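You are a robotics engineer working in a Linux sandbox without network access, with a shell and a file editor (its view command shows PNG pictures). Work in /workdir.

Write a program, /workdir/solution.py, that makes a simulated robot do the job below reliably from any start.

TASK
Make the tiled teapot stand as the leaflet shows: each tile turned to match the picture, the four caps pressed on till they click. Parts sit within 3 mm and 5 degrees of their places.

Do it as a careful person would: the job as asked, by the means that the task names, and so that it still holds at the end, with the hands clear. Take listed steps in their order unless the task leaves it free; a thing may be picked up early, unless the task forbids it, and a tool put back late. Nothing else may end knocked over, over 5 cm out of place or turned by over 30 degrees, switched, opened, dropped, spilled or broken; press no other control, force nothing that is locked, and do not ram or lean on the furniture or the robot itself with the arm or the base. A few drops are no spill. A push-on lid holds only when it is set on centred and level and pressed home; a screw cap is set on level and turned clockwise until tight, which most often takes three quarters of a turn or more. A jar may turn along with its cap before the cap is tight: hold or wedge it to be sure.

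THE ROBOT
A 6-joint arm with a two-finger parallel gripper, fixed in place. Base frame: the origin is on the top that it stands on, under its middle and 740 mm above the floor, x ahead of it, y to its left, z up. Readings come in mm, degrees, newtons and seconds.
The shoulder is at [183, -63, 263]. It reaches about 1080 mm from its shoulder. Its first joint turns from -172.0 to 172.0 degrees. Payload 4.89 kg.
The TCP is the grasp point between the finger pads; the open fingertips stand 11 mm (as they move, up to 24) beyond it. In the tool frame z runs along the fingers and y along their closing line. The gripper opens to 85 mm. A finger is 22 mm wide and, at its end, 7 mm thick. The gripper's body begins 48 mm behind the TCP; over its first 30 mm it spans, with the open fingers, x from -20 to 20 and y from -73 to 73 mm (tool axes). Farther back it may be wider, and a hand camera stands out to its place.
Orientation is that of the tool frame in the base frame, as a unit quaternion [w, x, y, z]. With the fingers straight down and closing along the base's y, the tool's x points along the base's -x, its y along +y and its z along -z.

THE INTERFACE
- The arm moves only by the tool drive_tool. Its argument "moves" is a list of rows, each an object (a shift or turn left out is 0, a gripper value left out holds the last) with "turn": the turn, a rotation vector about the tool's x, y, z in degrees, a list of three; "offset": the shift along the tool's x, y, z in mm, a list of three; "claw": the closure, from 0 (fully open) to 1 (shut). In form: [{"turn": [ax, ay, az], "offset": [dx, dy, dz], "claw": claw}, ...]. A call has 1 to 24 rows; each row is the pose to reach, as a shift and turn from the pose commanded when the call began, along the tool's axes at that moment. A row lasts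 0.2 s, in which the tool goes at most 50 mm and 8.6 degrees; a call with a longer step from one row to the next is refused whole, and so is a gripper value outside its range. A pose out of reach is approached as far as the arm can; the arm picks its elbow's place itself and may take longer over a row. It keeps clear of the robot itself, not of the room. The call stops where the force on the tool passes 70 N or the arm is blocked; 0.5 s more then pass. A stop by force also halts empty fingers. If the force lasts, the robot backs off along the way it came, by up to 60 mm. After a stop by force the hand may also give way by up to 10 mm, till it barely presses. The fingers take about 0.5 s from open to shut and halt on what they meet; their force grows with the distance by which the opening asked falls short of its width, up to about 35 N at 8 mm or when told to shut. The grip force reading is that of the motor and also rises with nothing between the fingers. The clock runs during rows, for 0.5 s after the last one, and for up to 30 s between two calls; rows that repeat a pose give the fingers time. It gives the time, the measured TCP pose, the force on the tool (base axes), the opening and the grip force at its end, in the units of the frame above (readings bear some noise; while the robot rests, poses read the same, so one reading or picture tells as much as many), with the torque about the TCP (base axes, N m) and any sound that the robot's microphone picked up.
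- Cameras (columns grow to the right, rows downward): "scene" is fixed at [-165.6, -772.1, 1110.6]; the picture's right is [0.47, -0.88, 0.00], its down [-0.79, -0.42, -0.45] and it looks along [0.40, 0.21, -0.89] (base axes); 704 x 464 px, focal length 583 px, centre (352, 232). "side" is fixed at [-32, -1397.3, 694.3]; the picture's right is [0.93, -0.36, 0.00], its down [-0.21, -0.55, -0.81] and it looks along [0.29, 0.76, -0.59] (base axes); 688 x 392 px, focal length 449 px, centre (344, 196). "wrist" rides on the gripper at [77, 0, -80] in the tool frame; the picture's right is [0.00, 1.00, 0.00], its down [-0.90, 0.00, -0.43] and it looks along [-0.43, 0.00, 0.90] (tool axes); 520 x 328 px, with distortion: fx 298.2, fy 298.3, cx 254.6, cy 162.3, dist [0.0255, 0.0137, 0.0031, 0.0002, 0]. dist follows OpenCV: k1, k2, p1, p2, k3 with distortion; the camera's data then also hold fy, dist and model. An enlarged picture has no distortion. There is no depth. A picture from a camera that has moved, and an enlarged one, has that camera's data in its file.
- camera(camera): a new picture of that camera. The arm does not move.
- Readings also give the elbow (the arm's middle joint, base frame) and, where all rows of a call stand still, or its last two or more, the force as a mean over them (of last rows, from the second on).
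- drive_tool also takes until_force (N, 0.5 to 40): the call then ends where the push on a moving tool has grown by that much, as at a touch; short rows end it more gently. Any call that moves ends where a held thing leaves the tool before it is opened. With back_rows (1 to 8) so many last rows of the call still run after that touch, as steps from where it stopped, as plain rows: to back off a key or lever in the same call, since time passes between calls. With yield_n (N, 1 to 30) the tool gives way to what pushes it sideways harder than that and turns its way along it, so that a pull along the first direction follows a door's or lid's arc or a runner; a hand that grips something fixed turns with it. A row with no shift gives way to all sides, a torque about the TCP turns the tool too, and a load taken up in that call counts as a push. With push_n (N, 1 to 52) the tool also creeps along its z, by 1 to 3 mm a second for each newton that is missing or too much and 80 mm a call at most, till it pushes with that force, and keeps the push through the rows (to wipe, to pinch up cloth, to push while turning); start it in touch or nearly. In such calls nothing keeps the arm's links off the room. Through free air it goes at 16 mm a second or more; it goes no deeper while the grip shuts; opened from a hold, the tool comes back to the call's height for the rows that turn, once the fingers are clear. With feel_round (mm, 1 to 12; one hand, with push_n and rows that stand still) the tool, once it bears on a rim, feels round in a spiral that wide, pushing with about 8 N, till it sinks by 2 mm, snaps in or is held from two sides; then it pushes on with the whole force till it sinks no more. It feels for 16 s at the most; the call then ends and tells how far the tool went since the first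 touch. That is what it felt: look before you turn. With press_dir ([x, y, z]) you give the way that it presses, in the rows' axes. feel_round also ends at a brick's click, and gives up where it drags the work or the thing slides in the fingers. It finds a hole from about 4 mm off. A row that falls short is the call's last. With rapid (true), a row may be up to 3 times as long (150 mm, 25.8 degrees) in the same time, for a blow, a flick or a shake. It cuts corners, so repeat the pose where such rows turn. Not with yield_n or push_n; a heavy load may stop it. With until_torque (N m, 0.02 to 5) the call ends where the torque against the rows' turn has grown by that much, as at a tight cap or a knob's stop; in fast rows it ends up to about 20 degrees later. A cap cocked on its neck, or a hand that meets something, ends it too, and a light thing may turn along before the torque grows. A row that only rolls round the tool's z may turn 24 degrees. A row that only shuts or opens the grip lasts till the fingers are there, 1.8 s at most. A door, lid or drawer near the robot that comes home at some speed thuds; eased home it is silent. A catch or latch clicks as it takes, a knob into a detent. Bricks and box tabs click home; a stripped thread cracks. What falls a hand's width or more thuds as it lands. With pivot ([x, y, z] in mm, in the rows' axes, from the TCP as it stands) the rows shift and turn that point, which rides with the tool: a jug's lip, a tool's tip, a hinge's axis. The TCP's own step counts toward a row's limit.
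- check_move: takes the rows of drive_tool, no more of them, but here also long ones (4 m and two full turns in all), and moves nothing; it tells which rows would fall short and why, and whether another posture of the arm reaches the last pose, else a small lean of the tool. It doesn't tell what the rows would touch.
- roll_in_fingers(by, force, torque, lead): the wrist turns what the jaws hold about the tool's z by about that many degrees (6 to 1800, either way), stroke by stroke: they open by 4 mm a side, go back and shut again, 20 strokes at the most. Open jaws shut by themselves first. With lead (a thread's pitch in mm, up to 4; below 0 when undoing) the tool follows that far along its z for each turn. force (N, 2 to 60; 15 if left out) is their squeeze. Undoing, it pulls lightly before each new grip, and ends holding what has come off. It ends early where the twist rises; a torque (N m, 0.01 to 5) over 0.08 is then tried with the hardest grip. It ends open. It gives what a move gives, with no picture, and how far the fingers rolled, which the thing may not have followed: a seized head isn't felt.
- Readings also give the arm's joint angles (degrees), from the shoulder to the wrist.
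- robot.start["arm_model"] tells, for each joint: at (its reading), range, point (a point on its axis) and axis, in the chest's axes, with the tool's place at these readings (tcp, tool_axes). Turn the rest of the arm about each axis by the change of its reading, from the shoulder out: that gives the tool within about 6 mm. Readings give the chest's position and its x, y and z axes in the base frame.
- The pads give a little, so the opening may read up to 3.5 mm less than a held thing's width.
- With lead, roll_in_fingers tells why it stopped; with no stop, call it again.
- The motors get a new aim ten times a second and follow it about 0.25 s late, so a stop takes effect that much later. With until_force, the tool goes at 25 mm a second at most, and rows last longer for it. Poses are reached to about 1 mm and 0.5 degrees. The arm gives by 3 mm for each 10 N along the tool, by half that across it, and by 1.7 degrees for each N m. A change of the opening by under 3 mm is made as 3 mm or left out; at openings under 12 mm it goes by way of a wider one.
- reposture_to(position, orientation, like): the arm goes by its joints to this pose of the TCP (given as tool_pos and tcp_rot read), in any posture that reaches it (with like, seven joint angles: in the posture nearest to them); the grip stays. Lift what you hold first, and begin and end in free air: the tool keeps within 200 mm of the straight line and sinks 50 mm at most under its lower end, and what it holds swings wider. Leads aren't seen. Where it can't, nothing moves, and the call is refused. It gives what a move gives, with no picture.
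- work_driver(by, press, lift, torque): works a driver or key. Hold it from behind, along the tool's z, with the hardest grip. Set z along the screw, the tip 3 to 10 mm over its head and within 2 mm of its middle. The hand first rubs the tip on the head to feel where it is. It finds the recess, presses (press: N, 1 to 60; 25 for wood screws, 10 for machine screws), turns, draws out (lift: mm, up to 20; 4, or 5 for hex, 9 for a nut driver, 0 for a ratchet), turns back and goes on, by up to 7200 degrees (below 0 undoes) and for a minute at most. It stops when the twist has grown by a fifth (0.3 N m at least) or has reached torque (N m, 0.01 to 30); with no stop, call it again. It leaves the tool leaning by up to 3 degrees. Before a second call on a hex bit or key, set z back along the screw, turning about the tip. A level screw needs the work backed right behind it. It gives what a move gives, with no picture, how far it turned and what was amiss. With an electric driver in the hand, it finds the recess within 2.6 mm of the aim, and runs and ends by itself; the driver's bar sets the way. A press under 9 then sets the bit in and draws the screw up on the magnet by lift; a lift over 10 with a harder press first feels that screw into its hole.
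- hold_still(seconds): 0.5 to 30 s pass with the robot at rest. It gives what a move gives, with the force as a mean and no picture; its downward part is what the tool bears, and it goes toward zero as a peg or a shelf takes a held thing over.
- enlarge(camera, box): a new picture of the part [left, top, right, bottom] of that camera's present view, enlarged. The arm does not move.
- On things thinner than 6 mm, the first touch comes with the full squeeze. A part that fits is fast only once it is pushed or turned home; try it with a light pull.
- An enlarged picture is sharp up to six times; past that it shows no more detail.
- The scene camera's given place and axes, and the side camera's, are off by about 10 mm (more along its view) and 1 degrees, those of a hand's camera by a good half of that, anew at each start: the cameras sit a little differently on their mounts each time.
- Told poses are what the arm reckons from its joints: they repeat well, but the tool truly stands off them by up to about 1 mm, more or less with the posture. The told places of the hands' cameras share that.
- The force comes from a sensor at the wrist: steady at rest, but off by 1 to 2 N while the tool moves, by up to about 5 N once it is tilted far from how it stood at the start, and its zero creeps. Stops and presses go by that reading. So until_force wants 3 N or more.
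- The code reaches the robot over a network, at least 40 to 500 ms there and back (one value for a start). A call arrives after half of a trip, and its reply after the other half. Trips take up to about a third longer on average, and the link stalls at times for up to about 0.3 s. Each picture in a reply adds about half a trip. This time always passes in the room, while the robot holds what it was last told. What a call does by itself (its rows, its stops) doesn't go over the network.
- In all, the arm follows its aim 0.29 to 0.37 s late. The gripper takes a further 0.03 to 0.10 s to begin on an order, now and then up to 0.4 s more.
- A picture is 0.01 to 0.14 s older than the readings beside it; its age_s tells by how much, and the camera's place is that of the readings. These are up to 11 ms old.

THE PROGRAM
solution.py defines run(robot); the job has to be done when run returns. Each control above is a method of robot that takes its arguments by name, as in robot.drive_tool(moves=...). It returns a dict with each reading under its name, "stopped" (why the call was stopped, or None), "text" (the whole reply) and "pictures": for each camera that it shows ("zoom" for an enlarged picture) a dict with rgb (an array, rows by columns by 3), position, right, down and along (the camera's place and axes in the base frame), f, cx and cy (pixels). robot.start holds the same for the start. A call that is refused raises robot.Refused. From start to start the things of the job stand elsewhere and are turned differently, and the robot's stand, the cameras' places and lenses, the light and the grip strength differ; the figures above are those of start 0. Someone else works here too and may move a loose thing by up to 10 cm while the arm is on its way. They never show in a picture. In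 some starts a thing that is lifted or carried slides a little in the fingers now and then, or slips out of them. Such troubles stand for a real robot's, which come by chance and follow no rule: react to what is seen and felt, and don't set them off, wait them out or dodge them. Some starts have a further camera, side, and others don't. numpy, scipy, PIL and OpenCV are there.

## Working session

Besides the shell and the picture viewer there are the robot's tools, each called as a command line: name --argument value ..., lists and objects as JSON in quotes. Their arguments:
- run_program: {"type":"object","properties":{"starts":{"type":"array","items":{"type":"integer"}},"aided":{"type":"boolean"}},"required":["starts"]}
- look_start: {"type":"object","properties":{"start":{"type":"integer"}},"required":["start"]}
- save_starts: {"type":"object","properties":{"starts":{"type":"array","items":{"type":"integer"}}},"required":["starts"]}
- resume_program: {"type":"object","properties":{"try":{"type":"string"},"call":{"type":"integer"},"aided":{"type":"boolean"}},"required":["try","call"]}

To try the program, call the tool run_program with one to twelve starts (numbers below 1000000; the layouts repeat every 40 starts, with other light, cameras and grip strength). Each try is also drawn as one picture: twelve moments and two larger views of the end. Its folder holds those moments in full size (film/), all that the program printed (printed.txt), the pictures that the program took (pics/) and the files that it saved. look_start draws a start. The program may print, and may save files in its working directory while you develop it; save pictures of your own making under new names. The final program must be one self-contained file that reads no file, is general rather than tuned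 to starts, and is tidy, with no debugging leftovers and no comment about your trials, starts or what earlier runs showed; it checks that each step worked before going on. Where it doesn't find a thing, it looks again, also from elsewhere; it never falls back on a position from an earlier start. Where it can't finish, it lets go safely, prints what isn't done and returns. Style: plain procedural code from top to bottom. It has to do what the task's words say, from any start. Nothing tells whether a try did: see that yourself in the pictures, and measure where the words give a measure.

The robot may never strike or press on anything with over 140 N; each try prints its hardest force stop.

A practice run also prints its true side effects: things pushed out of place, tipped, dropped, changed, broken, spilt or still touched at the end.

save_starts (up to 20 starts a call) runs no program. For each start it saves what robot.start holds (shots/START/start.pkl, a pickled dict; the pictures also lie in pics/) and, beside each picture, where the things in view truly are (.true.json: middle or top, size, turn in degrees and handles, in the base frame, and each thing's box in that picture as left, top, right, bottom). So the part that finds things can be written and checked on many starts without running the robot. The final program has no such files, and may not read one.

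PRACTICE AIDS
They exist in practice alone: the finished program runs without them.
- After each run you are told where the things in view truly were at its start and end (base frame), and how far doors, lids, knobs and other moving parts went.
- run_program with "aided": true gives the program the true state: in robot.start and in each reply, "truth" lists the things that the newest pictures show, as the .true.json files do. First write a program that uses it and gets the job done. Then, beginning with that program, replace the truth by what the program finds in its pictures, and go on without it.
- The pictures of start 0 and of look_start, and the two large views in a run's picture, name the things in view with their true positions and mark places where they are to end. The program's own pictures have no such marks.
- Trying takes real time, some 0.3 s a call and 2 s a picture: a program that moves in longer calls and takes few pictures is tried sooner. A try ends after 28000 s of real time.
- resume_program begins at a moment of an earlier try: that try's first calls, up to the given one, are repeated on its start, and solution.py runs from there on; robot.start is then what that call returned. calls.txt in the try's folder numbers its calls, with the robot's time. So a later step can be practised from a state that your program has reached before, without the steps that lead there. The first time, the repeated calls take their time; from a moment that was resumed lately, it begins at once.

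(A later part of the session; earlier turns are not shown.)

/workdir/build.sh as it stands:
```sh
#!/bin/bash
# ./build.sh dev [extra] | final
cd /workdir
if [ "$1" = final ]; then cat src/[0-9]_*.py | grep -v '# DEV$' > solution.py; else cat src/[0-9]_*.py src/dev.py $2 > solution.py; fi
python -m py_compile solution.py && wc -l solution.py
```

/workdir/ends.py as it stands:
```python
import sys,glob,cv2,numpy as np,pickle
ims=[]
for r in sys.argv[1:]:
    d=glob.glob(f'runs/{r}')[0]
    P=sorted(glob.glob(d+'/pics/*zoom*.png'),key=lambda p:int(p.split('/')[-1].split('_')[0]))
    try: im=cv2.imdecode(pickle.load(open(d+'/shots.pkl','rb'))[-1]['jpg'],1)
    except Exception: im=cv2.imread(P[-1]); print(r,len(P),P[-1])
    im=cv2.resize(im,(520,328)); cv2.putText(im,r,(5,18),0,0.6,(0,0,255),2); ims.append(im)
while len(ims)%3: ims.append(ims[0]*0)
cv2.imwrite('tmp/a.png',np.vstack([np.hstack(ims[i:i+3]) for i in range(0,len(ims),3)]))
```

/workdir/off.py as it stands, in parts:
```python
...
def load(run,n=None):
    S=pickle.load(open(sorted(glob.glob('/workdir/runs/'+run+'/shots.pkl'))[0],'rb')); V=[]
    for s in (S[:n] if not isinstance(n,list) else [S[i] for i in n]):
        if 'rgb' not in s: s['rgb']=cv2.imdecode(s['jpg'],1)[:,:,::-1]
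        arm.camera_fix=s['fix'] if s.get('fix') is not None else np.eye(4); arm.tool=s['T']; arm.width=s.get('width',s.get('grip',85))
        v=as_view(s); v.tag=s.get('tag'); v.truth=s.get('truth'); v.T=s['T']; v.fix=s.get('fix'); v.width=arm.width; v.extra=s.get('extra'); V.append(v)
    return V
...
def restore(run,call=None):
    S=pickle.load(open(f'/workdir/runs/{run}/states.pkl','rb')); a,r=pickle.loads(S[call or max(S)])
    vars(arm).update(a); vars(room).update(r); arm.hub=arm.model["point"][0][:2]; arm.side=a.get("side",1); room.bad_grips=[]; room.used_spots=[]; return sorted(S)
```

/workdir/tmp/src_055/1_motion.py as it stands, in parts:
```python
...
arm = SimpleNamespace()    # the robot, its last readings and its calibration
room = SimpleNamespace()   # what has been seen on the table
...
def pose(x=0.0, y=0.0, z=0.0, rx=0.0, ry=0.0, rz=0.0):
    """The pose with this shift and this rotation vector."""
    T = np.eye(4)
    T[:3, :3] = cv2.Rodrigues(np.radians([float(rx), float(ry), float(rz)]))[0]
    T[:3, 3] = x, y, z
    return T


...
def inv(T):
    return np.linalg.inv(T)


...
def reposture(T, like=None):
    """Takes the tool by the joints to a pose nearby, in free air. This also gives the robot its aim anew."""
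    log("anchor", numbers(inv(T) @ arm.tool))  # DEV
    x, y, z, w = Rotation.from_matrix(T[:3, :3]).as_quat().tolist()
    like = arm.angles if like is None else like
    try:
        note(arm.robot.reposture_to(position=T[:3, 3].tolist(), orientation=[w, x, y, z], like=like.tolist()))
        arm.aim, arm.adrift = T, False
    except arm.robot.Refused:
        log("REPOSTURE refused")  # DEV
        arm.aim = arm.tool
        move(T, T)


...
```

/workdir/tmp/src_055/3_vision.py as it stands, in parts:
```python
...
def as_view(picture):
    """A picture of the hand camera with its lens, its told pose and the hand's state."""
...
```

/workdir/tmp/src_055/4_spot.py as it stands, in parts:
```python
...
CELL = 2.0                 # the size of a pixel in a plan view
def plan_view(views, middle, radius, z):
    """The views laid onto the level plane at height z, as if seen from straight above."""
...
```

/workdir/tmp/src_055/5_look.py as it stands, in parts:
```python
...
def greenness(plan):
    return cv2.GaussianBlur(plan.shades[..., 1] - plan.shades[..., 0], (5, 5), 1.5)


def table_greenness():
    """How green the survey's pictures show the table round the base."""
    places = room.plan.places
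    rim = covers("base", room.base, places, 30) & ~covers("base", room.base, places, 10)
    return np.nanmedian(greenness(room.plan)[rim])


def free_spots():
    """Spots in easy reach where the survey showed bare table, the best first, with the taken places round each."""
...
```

run_program --starts '[30,31,32,33,34,35,36,37,38,39]' --aided false

```text
start 30: the program ran to its end; ended at 1447 s after 914 calls; force stops 0; side effects: none; picture: runs/055_start30/film.png
truly, at the start (base frame, mm): slate base middle [340.0, -570.0, 18.0], turned -93.0 degrees; flower tile middle [329.0, -366.0, 16.0], turned -16.0 degrees; border tile middle [224.0, -154.0, 16.0], turned -3.0 degrees; corner tile middle [434.0, -220.0, 16.0], turned -50.0 degrees; border tile middle [314.0, -156.0, 16.0], turned -87.0 degrees; corner tile middle [222.0, -240.0, 16.0], turned 1.0 degrees; border tile middle [400.0, -330.0, 16.0], turned 176.0 degrees; corner tile middle [307.0, -280.0, 16.0], turned 108.0 degrees; border tile middle [389.0, -125.0, 16.0], turned 168.0 degrees; corner tile middle [220.0, -326.0, 16.0], turned -179.0 degrees; frame rail middle [264.0, -869.0, 16.0], turned -89.0 degrees; frame rail middle [316.0, -868.0, 16.0], turned -89.0 degrees; frame rail middle [373.0, -867.0, 16.0], turned -89.0 degrees; frame rail middle [425.0, -866.0, 16.0], turned -89.0 degrees; corner cap middle [88.0, -712.0, 6.0], turned 19.0 degrees; corner cap middle [225.0, -923.0, 15.0], turned -76.0 degrees
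truly, at the end (base frame, mm): 
A step failed: the fingers missed the rail.
The stand is finished.

start 31: the program ran to its end; ended at 1533 s after 932 calls; force stops 1, the hardest at 70 N; side effects: none; picture: runs/055_start31/film.png
truly, at the start (base frame, mm): slate base middle [305.0, -514.0, 18.0], turned -76.0 degrees; flower tile middle [331.0, -327.0, 16.0], turned -114.0 degrees; border tile middle [220.0, -124.0, 16.0], turned -2.0 degrees; corner tile middle [400.0, -210.0, 16.0], turned -92.0 degrees; border tile middle [310.0, -124.0, 16.0], turned -86.0 degrees; corner tile middle [220.0, -210.0, 16.0], turned 2.0 degrees; border tile middle [400.0, -296.0, 16.0], turned 177.0 degrees; corner tile middle [315.0, -218.0, 16.0], turned 76.0 degrees; border tile middle [454.0, -78.0, 14.0], turned -150.0 degrees; corner tile middle [220.0, -296.0, 16.0], turned -178.0 degrees; frame rail middle [267.0, -798.0, 16.0], turned -91.0 degrees; frame rail middle [319.0, -800.0, 16.0], turned -91.0 degrees; frame rail middle [376.0, -801.0, 16.0], turned -91.0 degrees; frame rail middle [428.0, -802.0, 16.0], turned -91.0 degrees; corner cap middle [116.0, -675.0, 6.0], turned 87.0 degrees; corner cap middle [122.0, -848.0, 6.0], turned -158.0 degrees
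truly, at the end (base frame, mm): 
A step failed: the pictures of the base do not agree.
A step failed: the arm did not get there: stopped in row 1: the force on the tool passed its limit at 70 N (the readings are from after the stop); the commanded pose is now the measured one.
The stand is finished.

start 32: the program ran to its end; ended at 1983 s after 1163 calls; force stops 0; side effects: none; picture: runs/055_start32/film.png
truly, at the start (base frame, mm): slate base middle [290.0, -571.0, 18.0], turned -91.0 degrees; flower tile middle [310.0, -346.0, 16.0], turned -87.0 degrees; border tile middle [220.0, -174.0, 16.0], turned -2.0 degrees; corner tile middle [400.0, -260.0, 16.0], turned -92.0 degrees; border tile middle [286.0, -188.0, 16.0], turned -10.0 degrees; corner tile middle [220.0, -260.0, 16.0], turned 2.0 degrees; border tile middle [410.0, -395.0, 14.0], turned -20.0 degrees; corner tile middle [310.0, -260.0, 16.0], turned 88.0 degrees; border tile middle [458.0, -157.0, 14.0], turned 116.0 degrees; corner tile middle [220.0, -346.0, 16.0], turned -178.0 degrees; frame rail middle [276.0, -850.0, 16.0], turned -93.0 degrees; frame rail middle [328.0, -852.0, 16.0], turned -93.0 degrees; frame rail middle [385.0, -855.0, 16.0], turned -93.0 degrees; frame rail middle [437.0, -858.0, 16.0], turned -93.0 degrees; corner cap middle [217.0, -739.0, 15.0], turned 7.0 degrees; corner cap middle [102.0, -807.0, 6.0], turned 143.0 degrees
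truly, at the end (base frame, mm): 
A step failed: the pictures of the base do not agree.
A step failed: no border tile could be turned the right way up.
The stand is finished.

start 33: the program ran to its end; ended at 2157 s after 1392 calls; force stops 0; side effects: none; picture: runs/055_start33/film.png
truly, at the start (base frame, mm): slate base middle [294.0, -570.0, 18.0], turned -90.0 degrees; flower tile middle [303.0, -333.0, 16.0], turned 54.0 degrees; border tile middle [228.0, -173.0, 16.0], turned -4.0 degrees; corner tile middle [431.0, -278.0, 16.0], turned -23.0 degrees; border tile middle [318.0, -175.0, 16.0], turned -88.0 degrees; corner tile middle [225.0, -259.0, 16.0], turned 0.0 degrees; border tile middle [385.0, -367.0, 16.0], turned 99.0 degrees; corner tile middle [315.0, -261.0, 16.0], turned 86.0 degrees; border tile middle [415.0, -124.0, 13.0], turned -115.0 degrees; corner tile middle [223.0, -345.0, 16.0], turned -180.0 degrees; frame rail middle [272.0, -869.0, 16.0], turned -87.0 degrees; frame rail middle [323.0, -807.0, 16.0], turned 85.0 degrees; frame rail middle [381.0, -862.0, 16.0], turned -87.0 degrees; frame rail middle [433.0, -860.0, 16.0], turned -87.0 degrees; corner cap middle [126.0, -712.0, 6.0], turned 76.0 degrees; corner cap middle [209.0, -979.0, 15.0], turned 110.0 degrees
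truly, at the end (base frame, mm): slate base middle [294.0, -570.0, 18.0], turned -90.0 degrees; flower tile middle [294.0, -570.0, 21.0], turned 90.0 degrees; border tile middle [342.0, -569.0, 21.0], turned 90.0 degrees; corner tile middle [342.0, -618.0, 21.0], turned 90.0 degrees; border tile middle [294.0, -521.0, 21.0], turned -180.0 degrees; corner tile middle [342.0, -521.0, 21.0], turned -180.0 degrees; border tile middle [294.0, -618.0, 21.0], turned 0.0 degrees; corner tile middle [246.0, -618.0, 21.0], turned 1.0 degrees; border tile middle [245.0, -570.0, 21.0], turned -89.0 degrees; corner tile middle [246.0, -521.0, 21.0], turned -90.0 degrees; frame rail middle [293.0, -488.0, 21.0], turned -180.0 degrees; frame rail middle [295.0, -652.0, 21.0], turned -180.0 degrees; frame rail middle [212.0, -570.0, 21.0], turned -90.0 degrees; frame rail middle [418.0, -807.0, 16.0], turned -85.0 degrees; corner cap middle [126.0, -712.0, 6.0], turned 76.0 degrees; corner cap middle [209.0, -979.0, 15.0], turned 110.0 degrees
A step failed: the arm stopped on its way: stopped in row 6: the held thing left the tool; the commanded pose is now the measured one.
A step failed: no rail could be turned the right way up.
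Not done: rail, cap, cap, cap, cap

start 34: the program ran to its end; ended at 2071 s after 1277 calls; force stops 0; side effects: none; picture: runs/055_start34/film.png
truly, at the start (base frame, mm): slate base middle [390.0, 35.0, 18.0], turned -72.0 degrees; flower tile middle [271.0, 190.0, 16.0], turned -147.0 degrees; border tile middle [59.0, 260.0, 16.0], turned 41.0 degrees; corner tile middle [291.0, 352.0, 15.0], turned -149.0 degrees; border tile middle [100.0, 342.0, 16.0], turned -171.0 degrees; corner tile middle [118.0, 197.0, 16.0], turned 45.0 degrees; border tile middle [308.0, 259.0, 16.0], turned -140.0 degrees; corner tile middle [204.0, 221.0, 16.0], turned 34.0 degrees; border tile middle [168.0, 422.0, 16.0], turned -112.0 degrees; corner tile middle [177.0, 135.0, 16.0], turned -135.0 degrees; frame rail middle [582.0, -154.0, 16.0], turned -77.0 degrees; frame rail middle [744.0, -189.0, 16.0], turned 42.0 degrees; frame rail middle [657.0, -108.0, 16.0], turned -49.0 degrees; frame rail middle [696.0, -74.0, 16.0], turned -49.0 degrees; corner cap middle [468.0, -187.0, 15.0], turned 35.0 degrees; corner cap middle [627.0, -339.0, 6.0], turned -4.0 degrees
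truly, at the end (base frame, mm): slate base middle [422.0, 98.0, 18.0], turned -71.0 degrees; flower tile middle [422.0, 98.0, 21.0], turned -161.0 degrees; border tile middle [438.0, 52.0, 21.0], turned 20.0 degrees; corner tile middle [361.0, 128.0, 21.0], turned -71.0 degrees; border tile middle [406.0, 144.0, 21.0], turned -161.0 degrees; corner tile middle [483.0, 68.0, 21.0], turned 110.0 degrees; border tile middle [467.0, 114.0, 21.0], turned 110.0 degrees; corner tile middle [392.0, 37.0, 21.0], turned 20.0 degrees; border tile middle [377.0, 82.0, 21.0], turned -71.0 degrees; corner tile middle [451.0, 160.0, 21.0], turned -161.0 degrees; frame rail middle [394.0, 175.0, 21.0], turned 19.0 degrees; frame rail middle [449.0, 20.0, 21.0], turned 19.0 degrees; frame rail middle [499.0, 125.0, 21.0], turned -70.0 degrees; frame rail middle [344.0, 70.0, 21.0], turned -70.0 degrees; corner cap middle [372.0, -7.0, 35.0], turned 166.0 degrees; corner cap middle [527.0, 48.0, 35.0], turned 111.0 degrees
A step failed: the pictures of the base do not agree.
A step failed: the arm did not get there: stopped in row 5: the held thing left the tool; the commanded pose is now the measured one.
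The stand is finished.

start 35: the program ran to its end; ended at 1359 s after 876 calls; force stops 0; side effects: none; picture: runs/055_start35/film.png
truly, at the start (base frame, mm): slate base middle [352.0, -507.0, 18.0], turned -90.0 degrees; flower tile middle [314.0, -334.0, 16.0], turned 8.0 degrees; border tile middle [220.0, -124.0, 16.0], turned -2.0 degrees; corner tile middle [460.0, -233.0, 13.0], turned 107.0 degrees; border tile middle [369.0, -91.0, 16.0], turned 7.0 degrees; corner tile middle [220.0, -210.0, 16.0], turned 2.0 degrees; border tile middle [412.0, -334.0, 16.0], turned 5.0 degrees; corner tile middle [325.0, -215.0, 16.0], turned -156.0 degrees; border tile middle [441.0, -131.0, 16.0], turned 16.0 degrees; corner tile middle [220.0, -296.0, 16.0], turned -178.0 degrees; frame rail middle [266.0, -925.0, 16.0], turned 80.0 degrees; frame rail middle [312.0, -790.0, 16.0], turned -90.0 degrees; frame rail middle [369.0, -790.0, 16.0], turned -90.0 degrees; frame rail middle [421.0, -790.0, 16.0], turned -90.0 degrees; corner cap middle [177.0, -671.0, 15.0], turned -17.0 degrees; corner cap middle [137.0, -918.0, 6.0], turned 77.0 degrees
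truly, at the end (base frame, mm): slate base middle [352.0, -507.0, 18.0], turned -90.0 degrees; flower tile middle [351.0, -508.0, 21.0], turned 0.0 degrees; border tile middle [351.0, -556.0, 21.0], turned 0.0 degrees; corner tile middle [399.0, -555.0, 21.0], turned 90.0 degrees; border tile middle [352.0, -460.0, 21.0], turned -180.0 degrees; corner tile middle [400.0, -459.0, 21.0], turned -180.0 degrees; border tile middle [303.0, -507.0, 21.0], turned -90.0 degrees; corner tile middle [304.0, -459.0, 21.0], turned -90.0 degrees; border tile middle [400.0, -507.0, 21.0], turned 90.0 degrees; corner tile middle [303.0, -556.0, 21.0], turned 0.0 degrees; frame rail middle [351.0, -589.0, 21.0], turned 0.0 degrees; frame rail middle [351.0, -425.0, 21.0], turned -180.0 degrees; frame rail middle [270.0, -507.0, 21.0], turned -90.0 degrees; frame rail middle [434.0, -506.0, 21.0], turned -90.0 degrees; corner cap middle [434.0, -589.0, 35.0], turned -121.0 degrees; corner cap middle [269.0, -425.0, 36.0], turned -13.0 degrees
A step failed: the corner tile is no longer where it was seen.
A step failed: the arm did not get there: stopped in row 7: the held thing left the tool; the commanded pose is now the measured one.
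The stand is finished.

start 36: the program ran to its end; ended at 1488 s after 872 calls; force stops 0; side effects: none; picture: runs/055_start36/film.png
truly, at the start (base frame, mm): slate base middle [316.0, -571.0, 18.0], turned -96.0 degrees; flower tile middle [317.0, -319.0, 16.0], turned -173.0 degrees; border tile middle [220.0, -171.0, 16.0], turned 1.0 degrees; corner tile middle [404.0, -248.0, 16.0], turned -89.0 degrees; border tile middle [330.0, -151.0, 16.0], turned 67.0 degrees; corner tile middle [224.0, -257.0, 16.0], turned 5.0 degrees; border tile middle [393.0, -394.0, 12.0], turned -1.0 degrees; corner tile middle [314.0, -252.0, 16.0], turned 91.0 degrees; border tile middle [448.0, -176.0, 16.0], turned 156.0 degrees; corner tile middle [228.0, -343.0, 16.0], turned -175.0 degrees; frame rail middle [196.0, -690.0, 9.0], turned -178.0 degrees; frame rail middle [316.0, -838.0, 16.0], turned -91.0 degrees; frame rail middle [373.0, -839.0, 16.0], turned -91.0 degrees; frame rail middle [425.0, -840.0, 16.0], turned -91.0 degrees; corner cap middle [54.0, -745.0, 6.0], turned -144.0 degrees; corner cap middle [55.0, -910.0, 6.0], turned -173.0 degrees
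truly, at the end (base frame, mm): 
A step failed: the rail did not come up cleanly.
The stand is finished.

start 37: the program ran to its end; ended at 1855 s after 1088 calls; force stops 0; side effects: none; picture: runs/055_start37/film.png
truly, at the start (base frame, mm): slate base middle [299.0, -568.0, 18.0], turned -97.0 degrees; flower tile middle [295.0, -334.0, 16.0], turned -32.0 degrees; border tile middle [220.0, -174.0, 16.0], turned -2.0 degrees; corner tile middle [437.0, -249.0, 16.0], turned 45.0 degrees; border tile middle [317.0, -143.0, 16.0], turned 129.0 degrees; corner tile middle [220.0, -260.0, 16.0], turned 2.0 degrees; border tile middle [447.0, -399.0, 14.0], turned 42.0 degrees; corner tile middle [290.0, -244.0, 16.0], turned -106.0 degrees; border tile middle [400.0, -174.0, 16.0], turned -88.0 degrees; corner tile middle [220.0, -346.0, 16.0], turned -178.0 degrees; frame rail middle [273.0, -834.0, 16.0], turned -87.0 degrees; frame rail middle [325.0, -831.0, 16.0], turned -87.0 degrees; frame rail middle [382.0, -827.0, 16.0], turned -87.0 degrees; frame rail middle [434.0, -825.0, 16.0], turned -87.0 degrees; corner cap middle [182.0, -775.0, 15.0], turned 2.0 degrees; corner cap middle [-23.0, -848.0, 6.0], turned 83.0 degrees
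truly, at the end (base frame, mm): slate base middle [299.0, -568.0, 18.0], turned -97.0 degrees; flower tile middle [299.0, -567.0, 21.0], turned -7.0 degrees; border tile middle [251.0, -562.0, 21.0], turned -97.0 degrees; corner tile middle [353.0, -525.0, 21.0], turned 173.0 degrees; border tile middle [305.0, -519.0, 21.0], turned 173.0 degrees; corner tile middle [341.0, -622.0, 21.0], turned 83.0 degrees; border tile middle [347.0, -573.0, 21.0], turned 83.0 degrees; corner tile middle [258.0, -513.0, 21.0], turned -97.0 degrees; border tile middle [294.0, -615.0, 21.0], turned -7.0 degrees; corner tile middle [246.0, -610.0, 21.0], turned -7.0 degrees; frame rail middle [309.0, -486.0, 21.0], turned 173.0 degrees; frame rail middle [289.0, -650.0, 21.0], turned 173.0 degrees; frame rail middle [218.0, -558.0, 21.0], turned 83.0 degrees; frame rail middle [381.0, -578.0, 21.0], turned -97.0 degrees; corner cap middle [371.0, -660.0, 35.0], turned -125.0 degrees; corner cap middle [391.0, -497.0, 35.0], turned 88.0 degrees
A step failed: the arm stopped on its way: stopped in row 10: the held thing left the tool; the commanded pose is now the measured one.
A step failed: the border tile did not come up cleanly.
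A step failed: the arm cannot bring the corner tile to its place like this.
A step failed: the arm cannot bring the corner tile to its place like this.
A step failed: the arm did not get there: stopped in row 9: the held thing left the tool; the commanded pose is now the measured one.
The stand is finished.

start 38: the program ran to its end; ended at 1160 s after 811 calls; force stops 0; side effects: none; picture: runs/055_start38/film.png
truly, at the start (base frame, mm): slate base middle [294.0, -577.0, 18.0], turned -93.0 degrees; flower tile middle [327.0, -369.0, 16.0], turned 56.0 degrees; border tile middle [220.0, -174.0, 16.0], turned -2.0 degrees; corner tile middle [459.0, -272.0, 14.0], turned -48.0 degrees; border tile middle [312.0, -148.0, 16.0], turned 124.0 degrees; corner tile middle [220.0, -260.0, 16.0], turned 2.0 degrees; border tile middle [414.0, -381.0, 16.0], turned 99.0 degrees; corner tile middle [308.0, -237.0, 16.0], turned 96.0 degrees; border tile middle [392.0, -142.0, 16.0], turned 34.0 degrees; corner tile middle [241.0, -387.0, 16.0], turned -178.0 degrees; frame rail middle [269.0, -846.0, 16.0], turned -87.0 degrees; frame rail middle [321.0, -843.0, 16.0], turned -87.0 degrees; frame rail middle [377.0, -840.0, 16.0], turned -87.0 degrees; frame rail middle [429.0, -837.0, 16.0], turned -87.0 degrees; corner cap middle [180.0, -762.0, 15.0], turned -6.0 degrees; corner cap middle [185.0, -920.0, 15.0], turned 22.0 degrees
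truly, at the end (base frame, mm): slate base middle [294.0, -577.0, 18.0], turned -93.0 degrees; flower tile middle [293.0, -577.0, 21.0], turned 87.0 degrees; border tile middle [245.0, -574.0, 21.0], turned -93.0 degrees; corner tile middle [339.0, -627.0, 21.0], turned 87.0 degrees; border tile middle [296.0, -528.0, 21.0], turned 177.0 degrees; corner tile middle [243.0, -622.0, 21.0], turned -3.0 degrees; border tile middle [341.0, -578.0, 21.0], turned 87.0 degrees; corner tile middle [344.0, -530.0, 21.0], turned 177.0 degrees; border tile middle [291.0, -625.0, 21.0], turned -3.0 degrees; corner tile middle [248.0, -526.0, 21.0], turned -93.0 degrees; frame rail middle [290.0, -659.0, 21.0], turned 177.0 degrees; frame rail middle [298.0, -494.0, 21.0], turned 177.0 degrees; frame rail middle [376.0, -581.0, 21.0], turned -93.0 degrees; frame rail middle [212.0, -573.0, 21.0], turned -93.0 degrees; corner cap middle [216.0, -491.0, 35.0], turned -144.0 degrees; corner cap middle [208.0, -655.0, 35.0], turned 64.0 degrees
A step failed: the arm did not get there: stopped in row 6: the held thing left the tool; the commanded pose is now the measured one.
The stand is finished.

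start 39: the program ran to its end; ended at 1413 s after 1005 calls; force stops 0; side effects: none; picture: runs/055_start39/film.png
truly, at the start (base frame, mm): slate base middle [312.0, -554.0, 18.0], turned -113.0 degrees; flower tile middle [303.0, -386.0, 16.0], turned -90.0 degrees; border tile middle [220.0, -174.0, 16.0], turned -2.0 degrees; corner tile middle [316.0, -301.0, 16.0], turned -22.0 degrees; border tile middle [315.0, -149.0, 16.0], turned -101.0 degrees; corner tile middle [220.0, -260.0, 16.0], turned 2.0 degrees; border tile middle [427.0, -375.0, 16.0], turned 42.0 degrees; corner tile middle [289.0, -221.0, 16.0], turned 170.0 degrees; border tile middle [420.0, -144.0, 16.0], turned 58.0 degrees; corner tile middle [220.0, -346.0, 16.0], turned -178.0 degrees; frame rail middle [278.0, -842.0, 16.0], turned -91.0 degrees; frame rail middle [328.0, -899.0, 16.0], turned -103.0 degrees; frame rail middle [387.0, -844.0, 16.0], turned -91.0 degrees; frame rail middle [439.0, -845.0, 16.0], turned -91.0 degrees; corner cap middle [110.0, -735.0, 6.0], turned -147.0 degrees; corner cap middle [113.0, -816.0, 6.0], turned 168.0 degrees
truly, at the end (base frame, mm): 
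The stand is finished.
```

```bash
cd /workdir && python ends.py $(ls runs | grep 055_) >/dev/null; ls runs/055_start33 runs/055_start33/pics | head -20; ls runs/055_start33/pics | wc -l; sed -n 1,5p runs/055_start33/calls.txt | cut -c1-200
```

```text
runs/055_start33:
calls.txt
film
film.png
pics
printed.txt
solution.py

runs/055_start33/pics:
000_scene.json
000_scene.png
000_side.json
000_side.png
000_wrist.json
000_wrist.png
003_zoom.json
003_zoom.png
010_zoom.json
010_zoom.png
014_zoom.json
792
1 0.2 s check_move
2 4.1 s drive_tool
3 4.4 s enlarge
4 4.7 s check_move
5 10.5 s drive_tool
```

View /workdir/tmp/a.png

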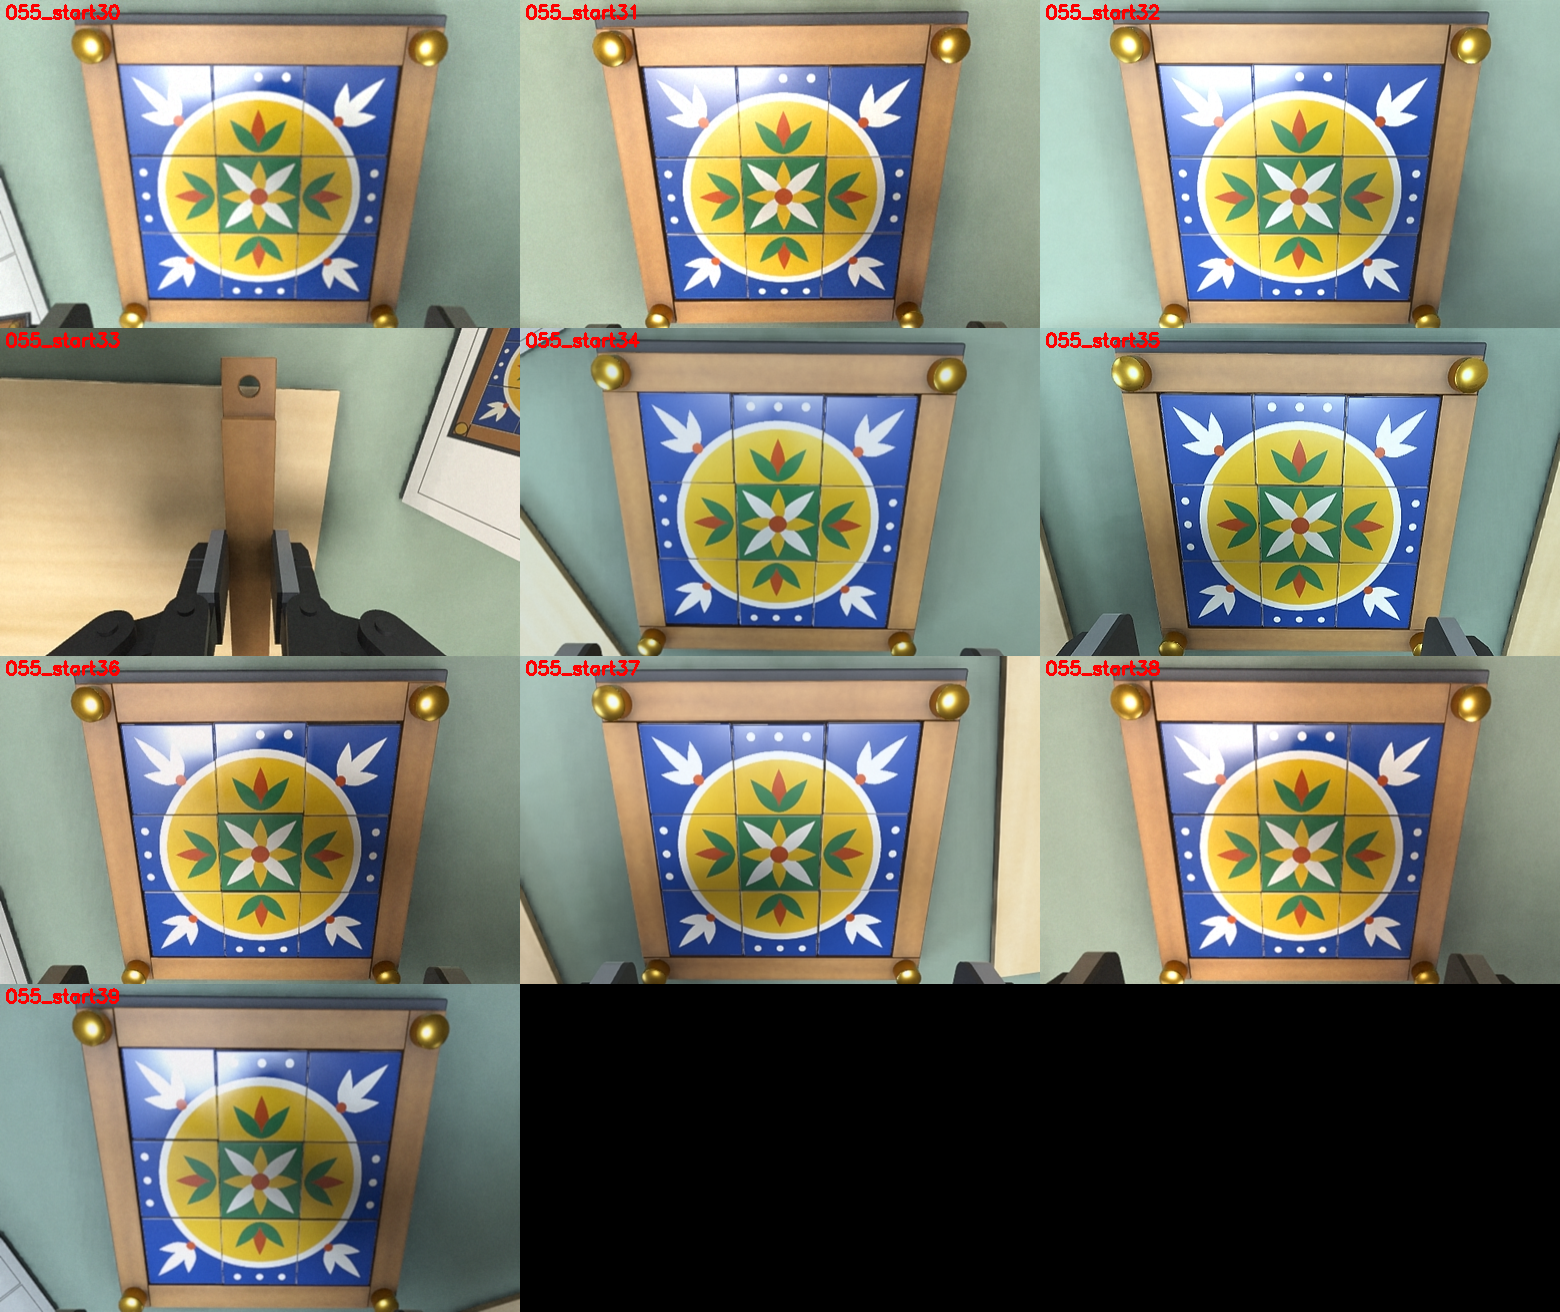

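```bash
cd /workdir && cp solution.py tmp/final_055.py && ./build.sh dev && python - <<'E'
import glob,cv2,numpy as np
for run,out in (('055_start33','a'),):
    P=sorted(glob.glob(f'runs/{run}/pics/*zoom*.png'),key=lambda p:int(p.split('/')[-1].split('_')[0]))
    ims=[]
    for p in P[:14]+P[-10:]:
        im=cv2.resize(cv2.imread(p),(312,197)); cv2.putText(im,p.split('/')[-1][:4],(5,18),0,0.6,(0,0,255),2); ims.append(im)
    while len(ims)%5: ims.append(ims[0]*0)
    cv2.imwrite('tmp/a.png',np.vstack([np.hstack(ims[i:i+5]) for i in range(0,len(ims),5)]))
E
```

```text
1938 solution.py
```

View /workdir/tmp/a.png

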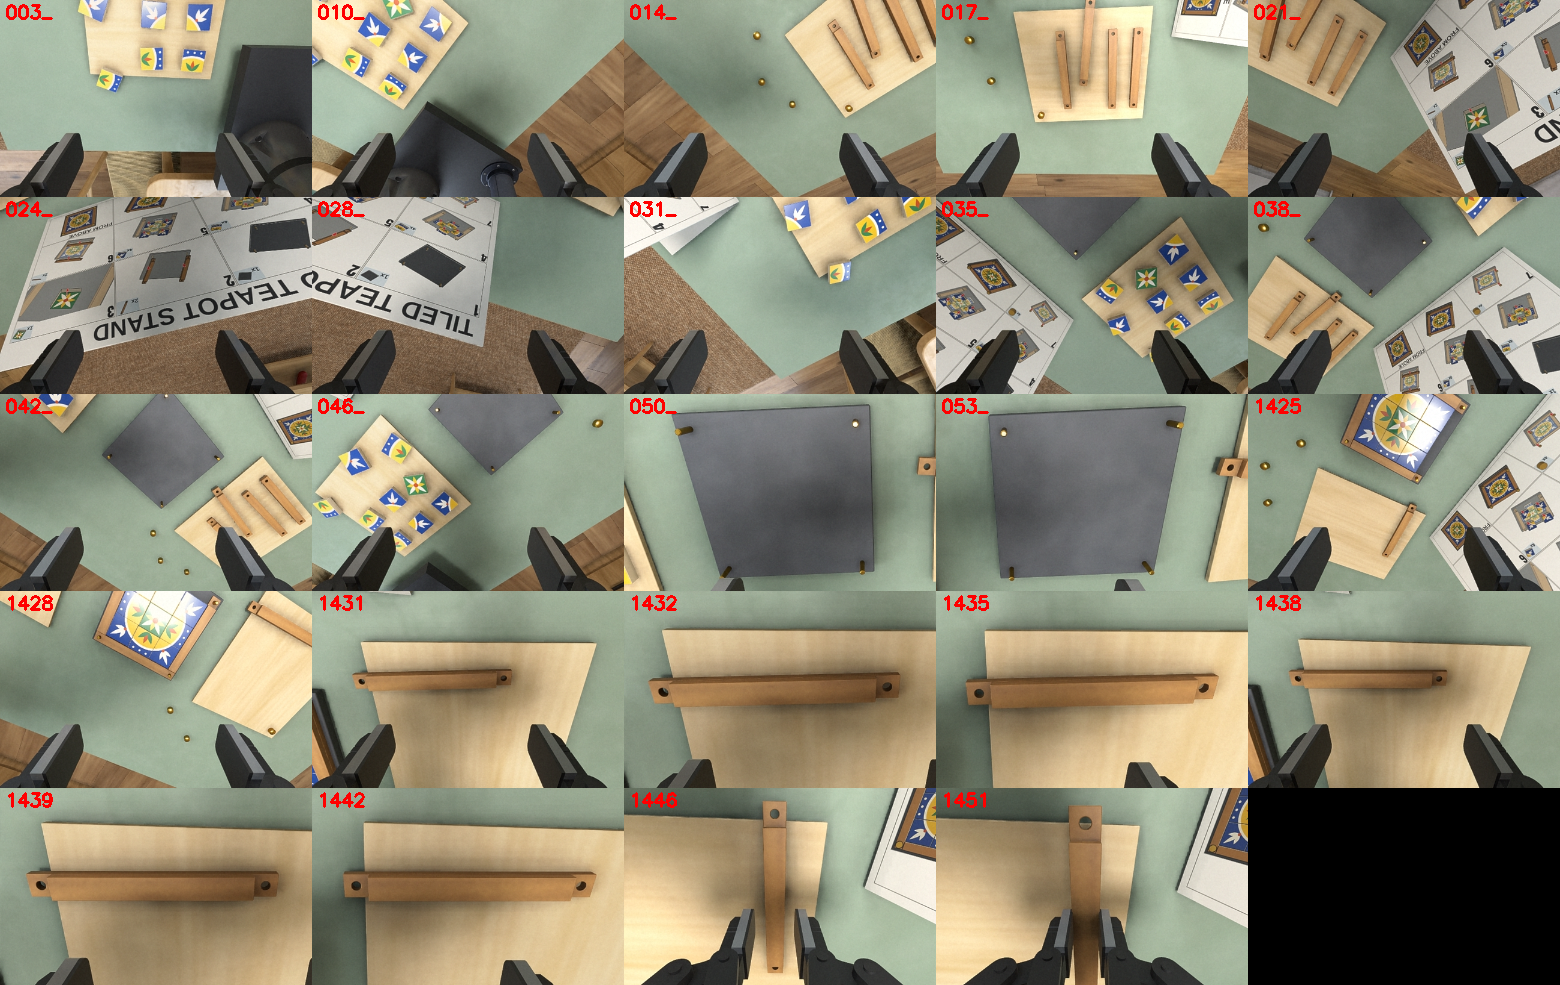

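run_program --starts '[31,32,33,37]' --aided false

```text
start 31: the program ran to its end; ended at 1455 s after 904 calls; force stops 0; side effects: none; picture: runs/056_start31/film.png
truly, at the start (base frame, mm): slate base middle [305.0, -514.0, 18.0], turned -76.0 degrees; flower tile middle [331.0, -327.0, 16.0], turned -114.0 degrees; border tile middle [220.0, -124.0, 16.0], turned -2.0 degrees; corner tile middle [400.0, -210.0, 16.0], turned -92.0 degrees; border tile middle [310.0, -124.0, 16.0], turned -86.0 degrees; corner tile middle [220.0, -210.0, 16.0], turned 2.0 degrees; border tile middle [400.0, -296.0, 16.0], turned 177.0 degrees; corner tile middle [315.0, -218.0, 16.0], turned 76.0 degrees; border tile middle [454.0, -78.0, 14.0], turned -150.0 degrees; corner tile middle [220.0, -296.0, 16.0], turned -178.0 degrees; frame rail middle [267.0, -798.0, 16.0], turned -91.0 degrees; frame rail middle [319.0, -800.0, 16.0], turned -91.0 degrees; frame rail middle [376.0, -801.0, 16.0], turned -91.0 degrees; frame rail middle [428.0, -802.0, 16.0], turned -91.0 degrees; corner cap middle [116.0, -675.0, 6.0], turned 87.0 degrees; corner cap middle [122.0, -848.0, 6.0], turned -158.0 degrees
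truly, at the end (base frame, mm): slate base middle [305.0, -514.0, 18.0], turned -76.0 degrees; flower tile middle [306.0, -515.0, 21.0], turned -76.0 degrees; border tile middle [294.0, -469.0, 21.0], turned -166.0 degrees; corner tile middle [341.0, -457.0, 21.0], turned -166.0 degrees; border tile middle [318.0, -562.0, 21.0], turned 14.0 degrees; corner tile middle [247.0, -480.0, 21.0], turned -76.0 degrees; border tile middle [352.0, -503.0, 21.0], turned 104.0 degrees; corner tile middle [364.0, -550.0, 21.0], turned 104.0 degrees; border tile middle [259.0, -527.0, 21.0], turned -75.0 degrees; corner tile middle [271.0, -574.0, 21.0], turned 14.0 degrees; frame rail middle [326.0, -594.0, 21.0], turned -166.0 degrees; frame rail middle [285.0, -435.0, 21.0], turned -166.0 degrees; frame rail middle [385.0, -494.0, 21.0], turned 104.0 degrees; frame rail middle [226.0, -535.0, 21.0], turned -76.0 degrees; corner cap middle [246.0, -614.0, 35.0], turned -47.0 degrees; corner cap middle [205.0, -455.0, 35.0], turned 127.0 degrees
A step failed: the rail is no longer where it was seen.
A step failed: the border tile did not come up cleanly.
The stand is finished.

start 32: the program ran to its end; ended at 1562 s after 902 calls; force stops 0; side effects: none; picture: runs/056_start32/film.png
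truly, at the start (base frame, mm): slate base middle [290.0, -571.0, 18.0], turned -91.0 degrees; flower tile middle [310.0, -346.0, 16.0], turned -87.0 degrees; border tile middle [220.0, -174.0, 16.0], turned -2.0 degrees; corner tile middle [400.0, -260.0, 16.0], turned -92.0 degrees; border tile middle [286.0, -188.0, 16.0], turned -10.0 degrees; corner tile middle [220.0, -260.0, 16.0], turned 2.0 degrees; border tile middle [410.0, -395.0, 14.0], turned -20.0 degrees; corner tile middle [310.0, -260.0, 16.0], turned 88.0 degrees; border tile middle [458.0, -157.0, 14.0], turned 116.0 degrees; corner tile middle [220.0, -346.0, 16.0], turned -178.0 degrees; frame rail middle [276.0, -850.0, 16.0], turned -93.0 degrees; frame rail middle [328.0, -852.0, 16.0], turned -93.0 degrees; frame rail middle [385.0, -855.0, 16.0], turned -93.0 degrees; frame rail middle [437.0, -858.0, 16.0], turned -93.0 degrees; corner cap middle [217.0, -739.0, 15.0], turned 7.0 degrees; corner cap middle [102.0, -807.0, 6.0], turned 143.0 degrees
truly, at the end (base frame, mm): slate base middle [290.0, -571.0, 18.0], turned -91.0 degrees; flower tile middle [290.0, -572.0, 21.0], turned -91.0 degrees; border tile middle [291.0, -523.0, 21.0], turned 179.0 degrees; corner tile middle [339.0, -525.0, 21.0], turned 179.0 degrees; border tile middle [289.0, -620.0, 21.0], turned -1.0 degrees; corner tile middle [241.0, -620.0, 21.0], turned -1.0 degrees; border tile middle [241.0, -571.0, 21.0], turned -91.0 degrees; corner tile middle [243.0, -523.0, 21.0], turned -91.0 degrees; border tile middle [338.0, -573.0, 21.0], turned 89.0 degrees; corner tile middle [337.0, -622.0, 21.0], turned 89.0 degrees; frame rail middle [288.0, -654.0, 21.0], turned -1.0 degrees; frame rail middle [291.0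, -489.0, 21.0], turned -1.0 degrees; frame rail middle [372.0, -573.0, 21.0], turned -91.0 degrees; frame rail middle [207.0, -570.0, 21.0], turned -91.0 degrees; corner cap middle [206.0, -652.0, 35.0], turned -145.0 degrees; corner cap middle [209.0, -488.0, 35.0], turned 67.0 degrees
The stand is finished.

start 33: the program ran to its end; ended at 1364 s after 887 calls; force stops 0; side effects: none; picture: runs/056_start33/film.png
truly, at the start (base frame, mm): slate base middle [294.0, -570.0, 18.0], turned -90.0 degrees; flower tile middle [303.0, -333.0, 16.0], turned 54.0 degrees; border tile middle [228.0, -173.0, 16.0], turned -4.0 degrees; corner tile middle [431.0, -278.0, 16.0], turned -23.0 degrees; border tile middle [318.0, -175.0, 16.0], turned -88.0 degrees; corner tile middle [225.0, -259.0, 16.0], turned 0.0 degrees; border tile middle [385.0, -367.0, 16.0], turned 99.0 degrees; corner tile middle [315.0, -261.0, 16.0], turned 86.0 degrees; border tile middle [415.0, -124.0, 13.0], turned -115.0 degrees; corner tile middle [223.0, -345.0, 16.0], turned -180.0 degrees; frame rail middle [272.0, -869.0, 16.0], turned -87.0 degrees; frame rail middle [323.0, -807.0, 16.0], turned 85.0 degrees; frame rail middle [381.0, -862.0, 16.0], turned -87.0 degrees; frame rail middle [433.0, -860.0, 16.0], turned -87.0 degrees; corner cap middle [126.0, -712.0, 6.0], turned 76.0 degrees; corner cap middle [209.0, -979.0, 15.0], turned 110.0 degrees
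truly, at the end (base frame, mm): slate base middle [294.0, -570.0, 18.0], turned -90.0 degrees; flower tile middle [295.0, -570.0, 21.0], turned 90.0 degrees; border tile middle [343.0, -569.0, 21.0], turned 90.0 degrees; corner tile middle [343.0, -619.0, 21.0], turned 90.0 degrees; border tile middle [294.0, -522.0, 21.0], turned -180.0 degrees; corner tile middle [342.0, -521.0, 21.0], turned -180.0 degrees; border tile middle [295.0, -619.0, 21.0], turned 0.0 degrees; corner tile middle [246.0, -522.0, 21.0], turned -90.0 degrees; border tile middle [246.0, -570.0, 21.0], turned -90.0 degrees; corner tile middle [247.0, -619.0, 21.0], turned 0.0 degrees; frame rail middle [294.0, -488.0, 21.0], turned 1.0 degrees; frame rail middle [295.0, -652.0, 21.0], turned -180.0 degrees; frame rail middle [212.0, -571.0, 21.0], turned -90.0 degrees; frame rail middle [376.0, -570.0, 21.0], turned -90.0 degrees; corner cap middle [212.0, -488.0, 35.0], turned 121.0 degrees; corner cap middle [377.0, -652.0, 35.0], turned 64.0 degrees
A step failed: the arm stopped on its way: stopped in row 7: the held thing left the tool; the commanded pose is now the measured one.
A step failed: the arm did not get there: stopped in row 10: the held thing left the tool; the commanded pose is now the measured one.
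A step failed: the cap has slid in the fingers.
The stand is finished.

start 37: the program ran to its end; ended at 3054 s after 1962 calls; force stops 0; side effects: none; picture: runs/056_start37/film.png
truly, at the start (base frame, mm): slate base middle [299.0, -568.0, 18.0], turned -97.0 degrees; flower tile middle [295.0, -334.0, 16.0], turned -32.0 degrees; border tile middle [220.0, -174.0, 16.0], turned -2.0 degrees; corner tile middle [437.0, -249.0, 16.0], turned 45.0 degrees; border tile middle [317.0, -143.0, 16.0], turned 129.0 degrees; corner tile middle [220.0, -260.0, 16.0], turned 2.0 degrees; border tile middle [447.0, -399.0, 14.0], turned 42.0 degrees; corner tile middle [290.0, -244.0, 16.0], turned -106.0 degrees; border tile middle [400.0, -174.0, 16.0], turned -88.0 degrees; corner tile middle [220.0, -346.0, 16.0], turned -178.0 degrees; frame rail middle [273.0, -834.0, 16.0], turned -87.0 degrees; frame rail middle [325.0, -831.0, 16.0], turned -87.0 degrees; frame rail middle [382.0, -827.0, 16.0], turned -87.0 degrees; frame rail middle [434.0, -825.0, 16.0], turned -87.0 degrees; corner cap middle [182.0, -775.0, 15.0], turned 2.0 degrees; corner cap middle [-23.0, -848.0, 6.0], turned 83.0 degrees
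truly, at the end (base frame, mm): slate base middle [299.0, -568.0, 18.0], turned -97.0 degrees; flower tile middle [299.0, -567.0, 21.0], turned -7.0 degrees; border tile middle [293.0, -615.0, 21.0], turned -7.0 degrees; corner tile middle [246.0, -610.0, 21.0], turned -7.0 degrees; border tile middle [305.0, -519.0, 21.0], turned 173.0 degrees; corner tile middle [341.0, -622.0, 21.0], turned 83.0 degrees; border tile middle [347.0, -574.0, 21.0], turned 83.0 degrees; corner tile middle [257.0, -515.0, 21.0], turned -97.0 degrees; border tile middle [251.0, -563.0, 21.0], turned -97.0 degrees; corner tile middle [353.0, -526.0, 21.0], turned 173.0 degrees; frame rail middle [309.0, -486.0, 21.0], turned 173.0 degrees; frame rail middle [290.0, -650.0, 21.0], turned 173.0 degrees; frame rail middle [381.0, -578.0, 21.0], turned -97.0 degrees; frame rail middle [218.0, -558.0, 21.0], turned -97.0 degrees; corner cap middle [371.0, -659.0, 35.0], turned -125.0 degrees; corner cap middle [228.0, -477.0, 35.0], turned 0.0 degrees
A step failed: the arm stopped on its way: stopped in row 13: the held thing left the tool; the commanded pose is now the measured one.
A step failed: the fingers met something on their way round the face-down tile.
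A step failed: the arm did not get there: stopped in row 10: the held thing left the tool; the commanded pose is now the measured one.
A step failed: the fingertips met something on the stand.
A step failed: the rail does not lie flat in its place.
The stand is finished.
```

```bash
cd /workdir && cat runs/055_start33/pics/1425_zoom.json | head -40; awk '{printf "%s:%s ", $1, $4}' runs/055_start33/calls.txt | sed 's/check_move/c/g;s/drive_tool/d/g;s/enlarge/E/g;s/reposture_to/R/g' | tr ' ' '\n' | tail -60 | tr '\n' ' '; ls runs/055_start33/pics/*zoom.png | sed 's/.*\///;s/_zoom.png//' | sort -n | tr '\n' ' '
```

```text
{"position": [271.6, -545.8, 397.8], "right": [0.8691, 0.4947, 0.0041], "down": [0.445, -0.7853, 0.4304], "along": [0.2161, -0.3722, -0.9026], "f": 300.4, "cx": 257.5, "cy": 162.7, "age_s": 0.03}1333:d 1334:E 1335:c 1336:d 1337:E 1338:c 1339:d 1340:E 1341:c 1342:d 1343:E 1344:c 1345:d 1346:d 1347:E 1348:c 1349:d 1350:c 1351:d 1352:E 1353:c 1354:d 1355:d 1356:E 1357:c 1358:d 1359:E 1360:c 1361:d 1362:E 1363:c 1364:d 1365:E 1366:E 1367:c 1368:d 1369:E 1370:c 1371:d 1372:E 1373:E 1374:c 1375:d 1376:E 1377:d 1378:c 1379:d 1380:E 1381:d 1382:d 1383:d 1384:d 1385:E 1386:c 1387:d 1388:d 1389:d 1390:d 1391:c 1392:d 003 010 014 017 021 024 028 031 035 038 042 046 050 053 057 060 064 068 071 075 079 082 086 089 095 096 099 104 110 113 117 134 137 141 142 145 148 149 152 156 157 160 165 170 174 177 196 199 202 203 206 211 219 222 229 233 234 237 241 249 252 259 263 264 267 271 279 282 291 295 296 299 303 311 314 322 323 326 332 342 346 356 359 360 363 367 374 378 389 392 393 396 401 408 412 421 430 433 434 437 442 449 452 460 469 472 473 476 481 489 492 500 508 511 512 516 520 527 530 537 546 549 552 556 559 560 563 567 572 580 583 587 590 594 597 598 602 605 606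 609 613 618 621 624 659 662 665 669 673 677 681 684 687 690 693 697 700 704 710 713 716 719 722 725 728 732 735 738 741 744 747 750 751 754 758 761 764 770 773 776 779 782 785 788 791 795 798 799 802 805 806 810 814 819 827 828 831 834 837 840 843 847 851 854 857 860 863 866 870 873 874 877 880 883 886 892 895 898 901 904 907 910 913 916 919 923 926 927 930 933 934 938 942 947 955 956 959 962 965 968 972 975 978 982 985 988 991 994 997 1001 1004 1005 1008 1011 1014 1019 1022 1025 1029 1032 1035 1038 1041 1044 1048 1051 1052 1055 1058 1059 1062 1066 1071 1080 1081 1084 1088 1093 1096 1099 1102 1105 1108 1111 1114 1117 1120 1123 1126 1127 1131 1135 1139 1144 1147 1150 1153 1156 1159 1162 1165 1168 1171 1174 1177 1180 1181 1185 1188 1189 1192 1196 1201 1209 1210 1213 1216 1219 1222 1225 1228 1231 1234 1237 1240 1243 1246 1249 1253 1254 1257 1260 1263 1266 1269 1272 1275 1278 1281 1284 1287 1290 1293 1296 1299 1302 1303 1306 1309 1310 1313 1317 1322 1331 1332 1335 1338 1341 1344 1347 1350 1353 1356 1361 1365 1368 1371 1374 1377 1378 1381 1384 1388 1391 1394 1397 1400 1403 1406 1409 1413 1418 1422 1425 1428 1431 1432 1435 1438 1439 1442 1446 1451 
```

```bash
cd /workdir && cat >> off.py <<'E'
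def load_pics(run,ids):
    import json
    V=[]
    for i in ids:
        f=f'/workdir/runs/{run}/pics/{i:03d}_zoom'; s=json.load(open(f+'.json')); s['rgb']=cv2.imread(f+'.png')[:,:,::-1]
        axes=np.transpose([s["right"],s["down"],s["along"]]); arm.tool=pose(*s["position"],*Rotation.from_matrix(axes).as_rotvec(degrees=True))@inv(arm.camera_mount)
        v=as_view(s); v.T=arm.tool; V.append(v)
    return V
def pic_ids(run): return sorted(int(p.split('/')[-1].split('_')[0]) for p in glob.glob(f'/workdir/runs/{run}/pics/*_zoom.png'))
E
cat > tmp/fs2.py <<'E'
import sys; sys.path.insert(0,'/workdir')
from off import *
ims=[]
for run,like,sl in (('055_start33','056_start33',slice(0,12)),('055_start33','056_start33',slice(-21,-8)),('055_start32','056_start32',slice(0,12)),('055_start32','056_start32',slice(24,37))):
    restore(like); arm.held=None; arm.side=1; arm.width=85
    ids=pic_ids(run)[sl]; V=load_pics(run,ids); V=[v for v in V if v.T[2,3]>280]; print(ids,len(V))
    room.plan=plan_view(V,room.middle,560,0); print('table green',table_greenness())
    im=np.clip(room.plan.rgb[:,:,::-1],0,255).astype(np.uint8).copy()
    g=greenness(room.plan); bare=g>table_greenness()-0.09
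    im[~bare]//=2
    o=room.plan.places[0,0]
    for k,(m,t) in enumerate(free_spots()):
        p=((m-o)[:2]/CELL).astype(int); cv2.putText(im,str(k),(int(p[0])-5,int(p[1])+5),0,0.5,(0,0,255),2)
        if k>16: break
    ims.append(im)
cv2.imwrite('/workdir/tmp/a.png',np.vstack([np.hstack(ims[:2]),np.hstack(ims[2:])]))
E
python tmp/fs2.py
```

```text
[3, 10, 14, 17, 21, 24, 28, 31, 35, 38, 42, 46] 12
table green 0.093290165
[1388, 1391, 1394, 1397, 1400, 1403, 1406, 1409, 1413, 1418, 1422, 1425, 1428] 13
table green 0.093888044
[3, 9, 14, 17, 21, 24, 28, 31, 35, 39, 43, 47] 12
table green 0.154035
[94, 98, 102, 109, 112, 116, 119, 123, 126, 130, 134, 139, 142] 12
table green 0.14775318
```

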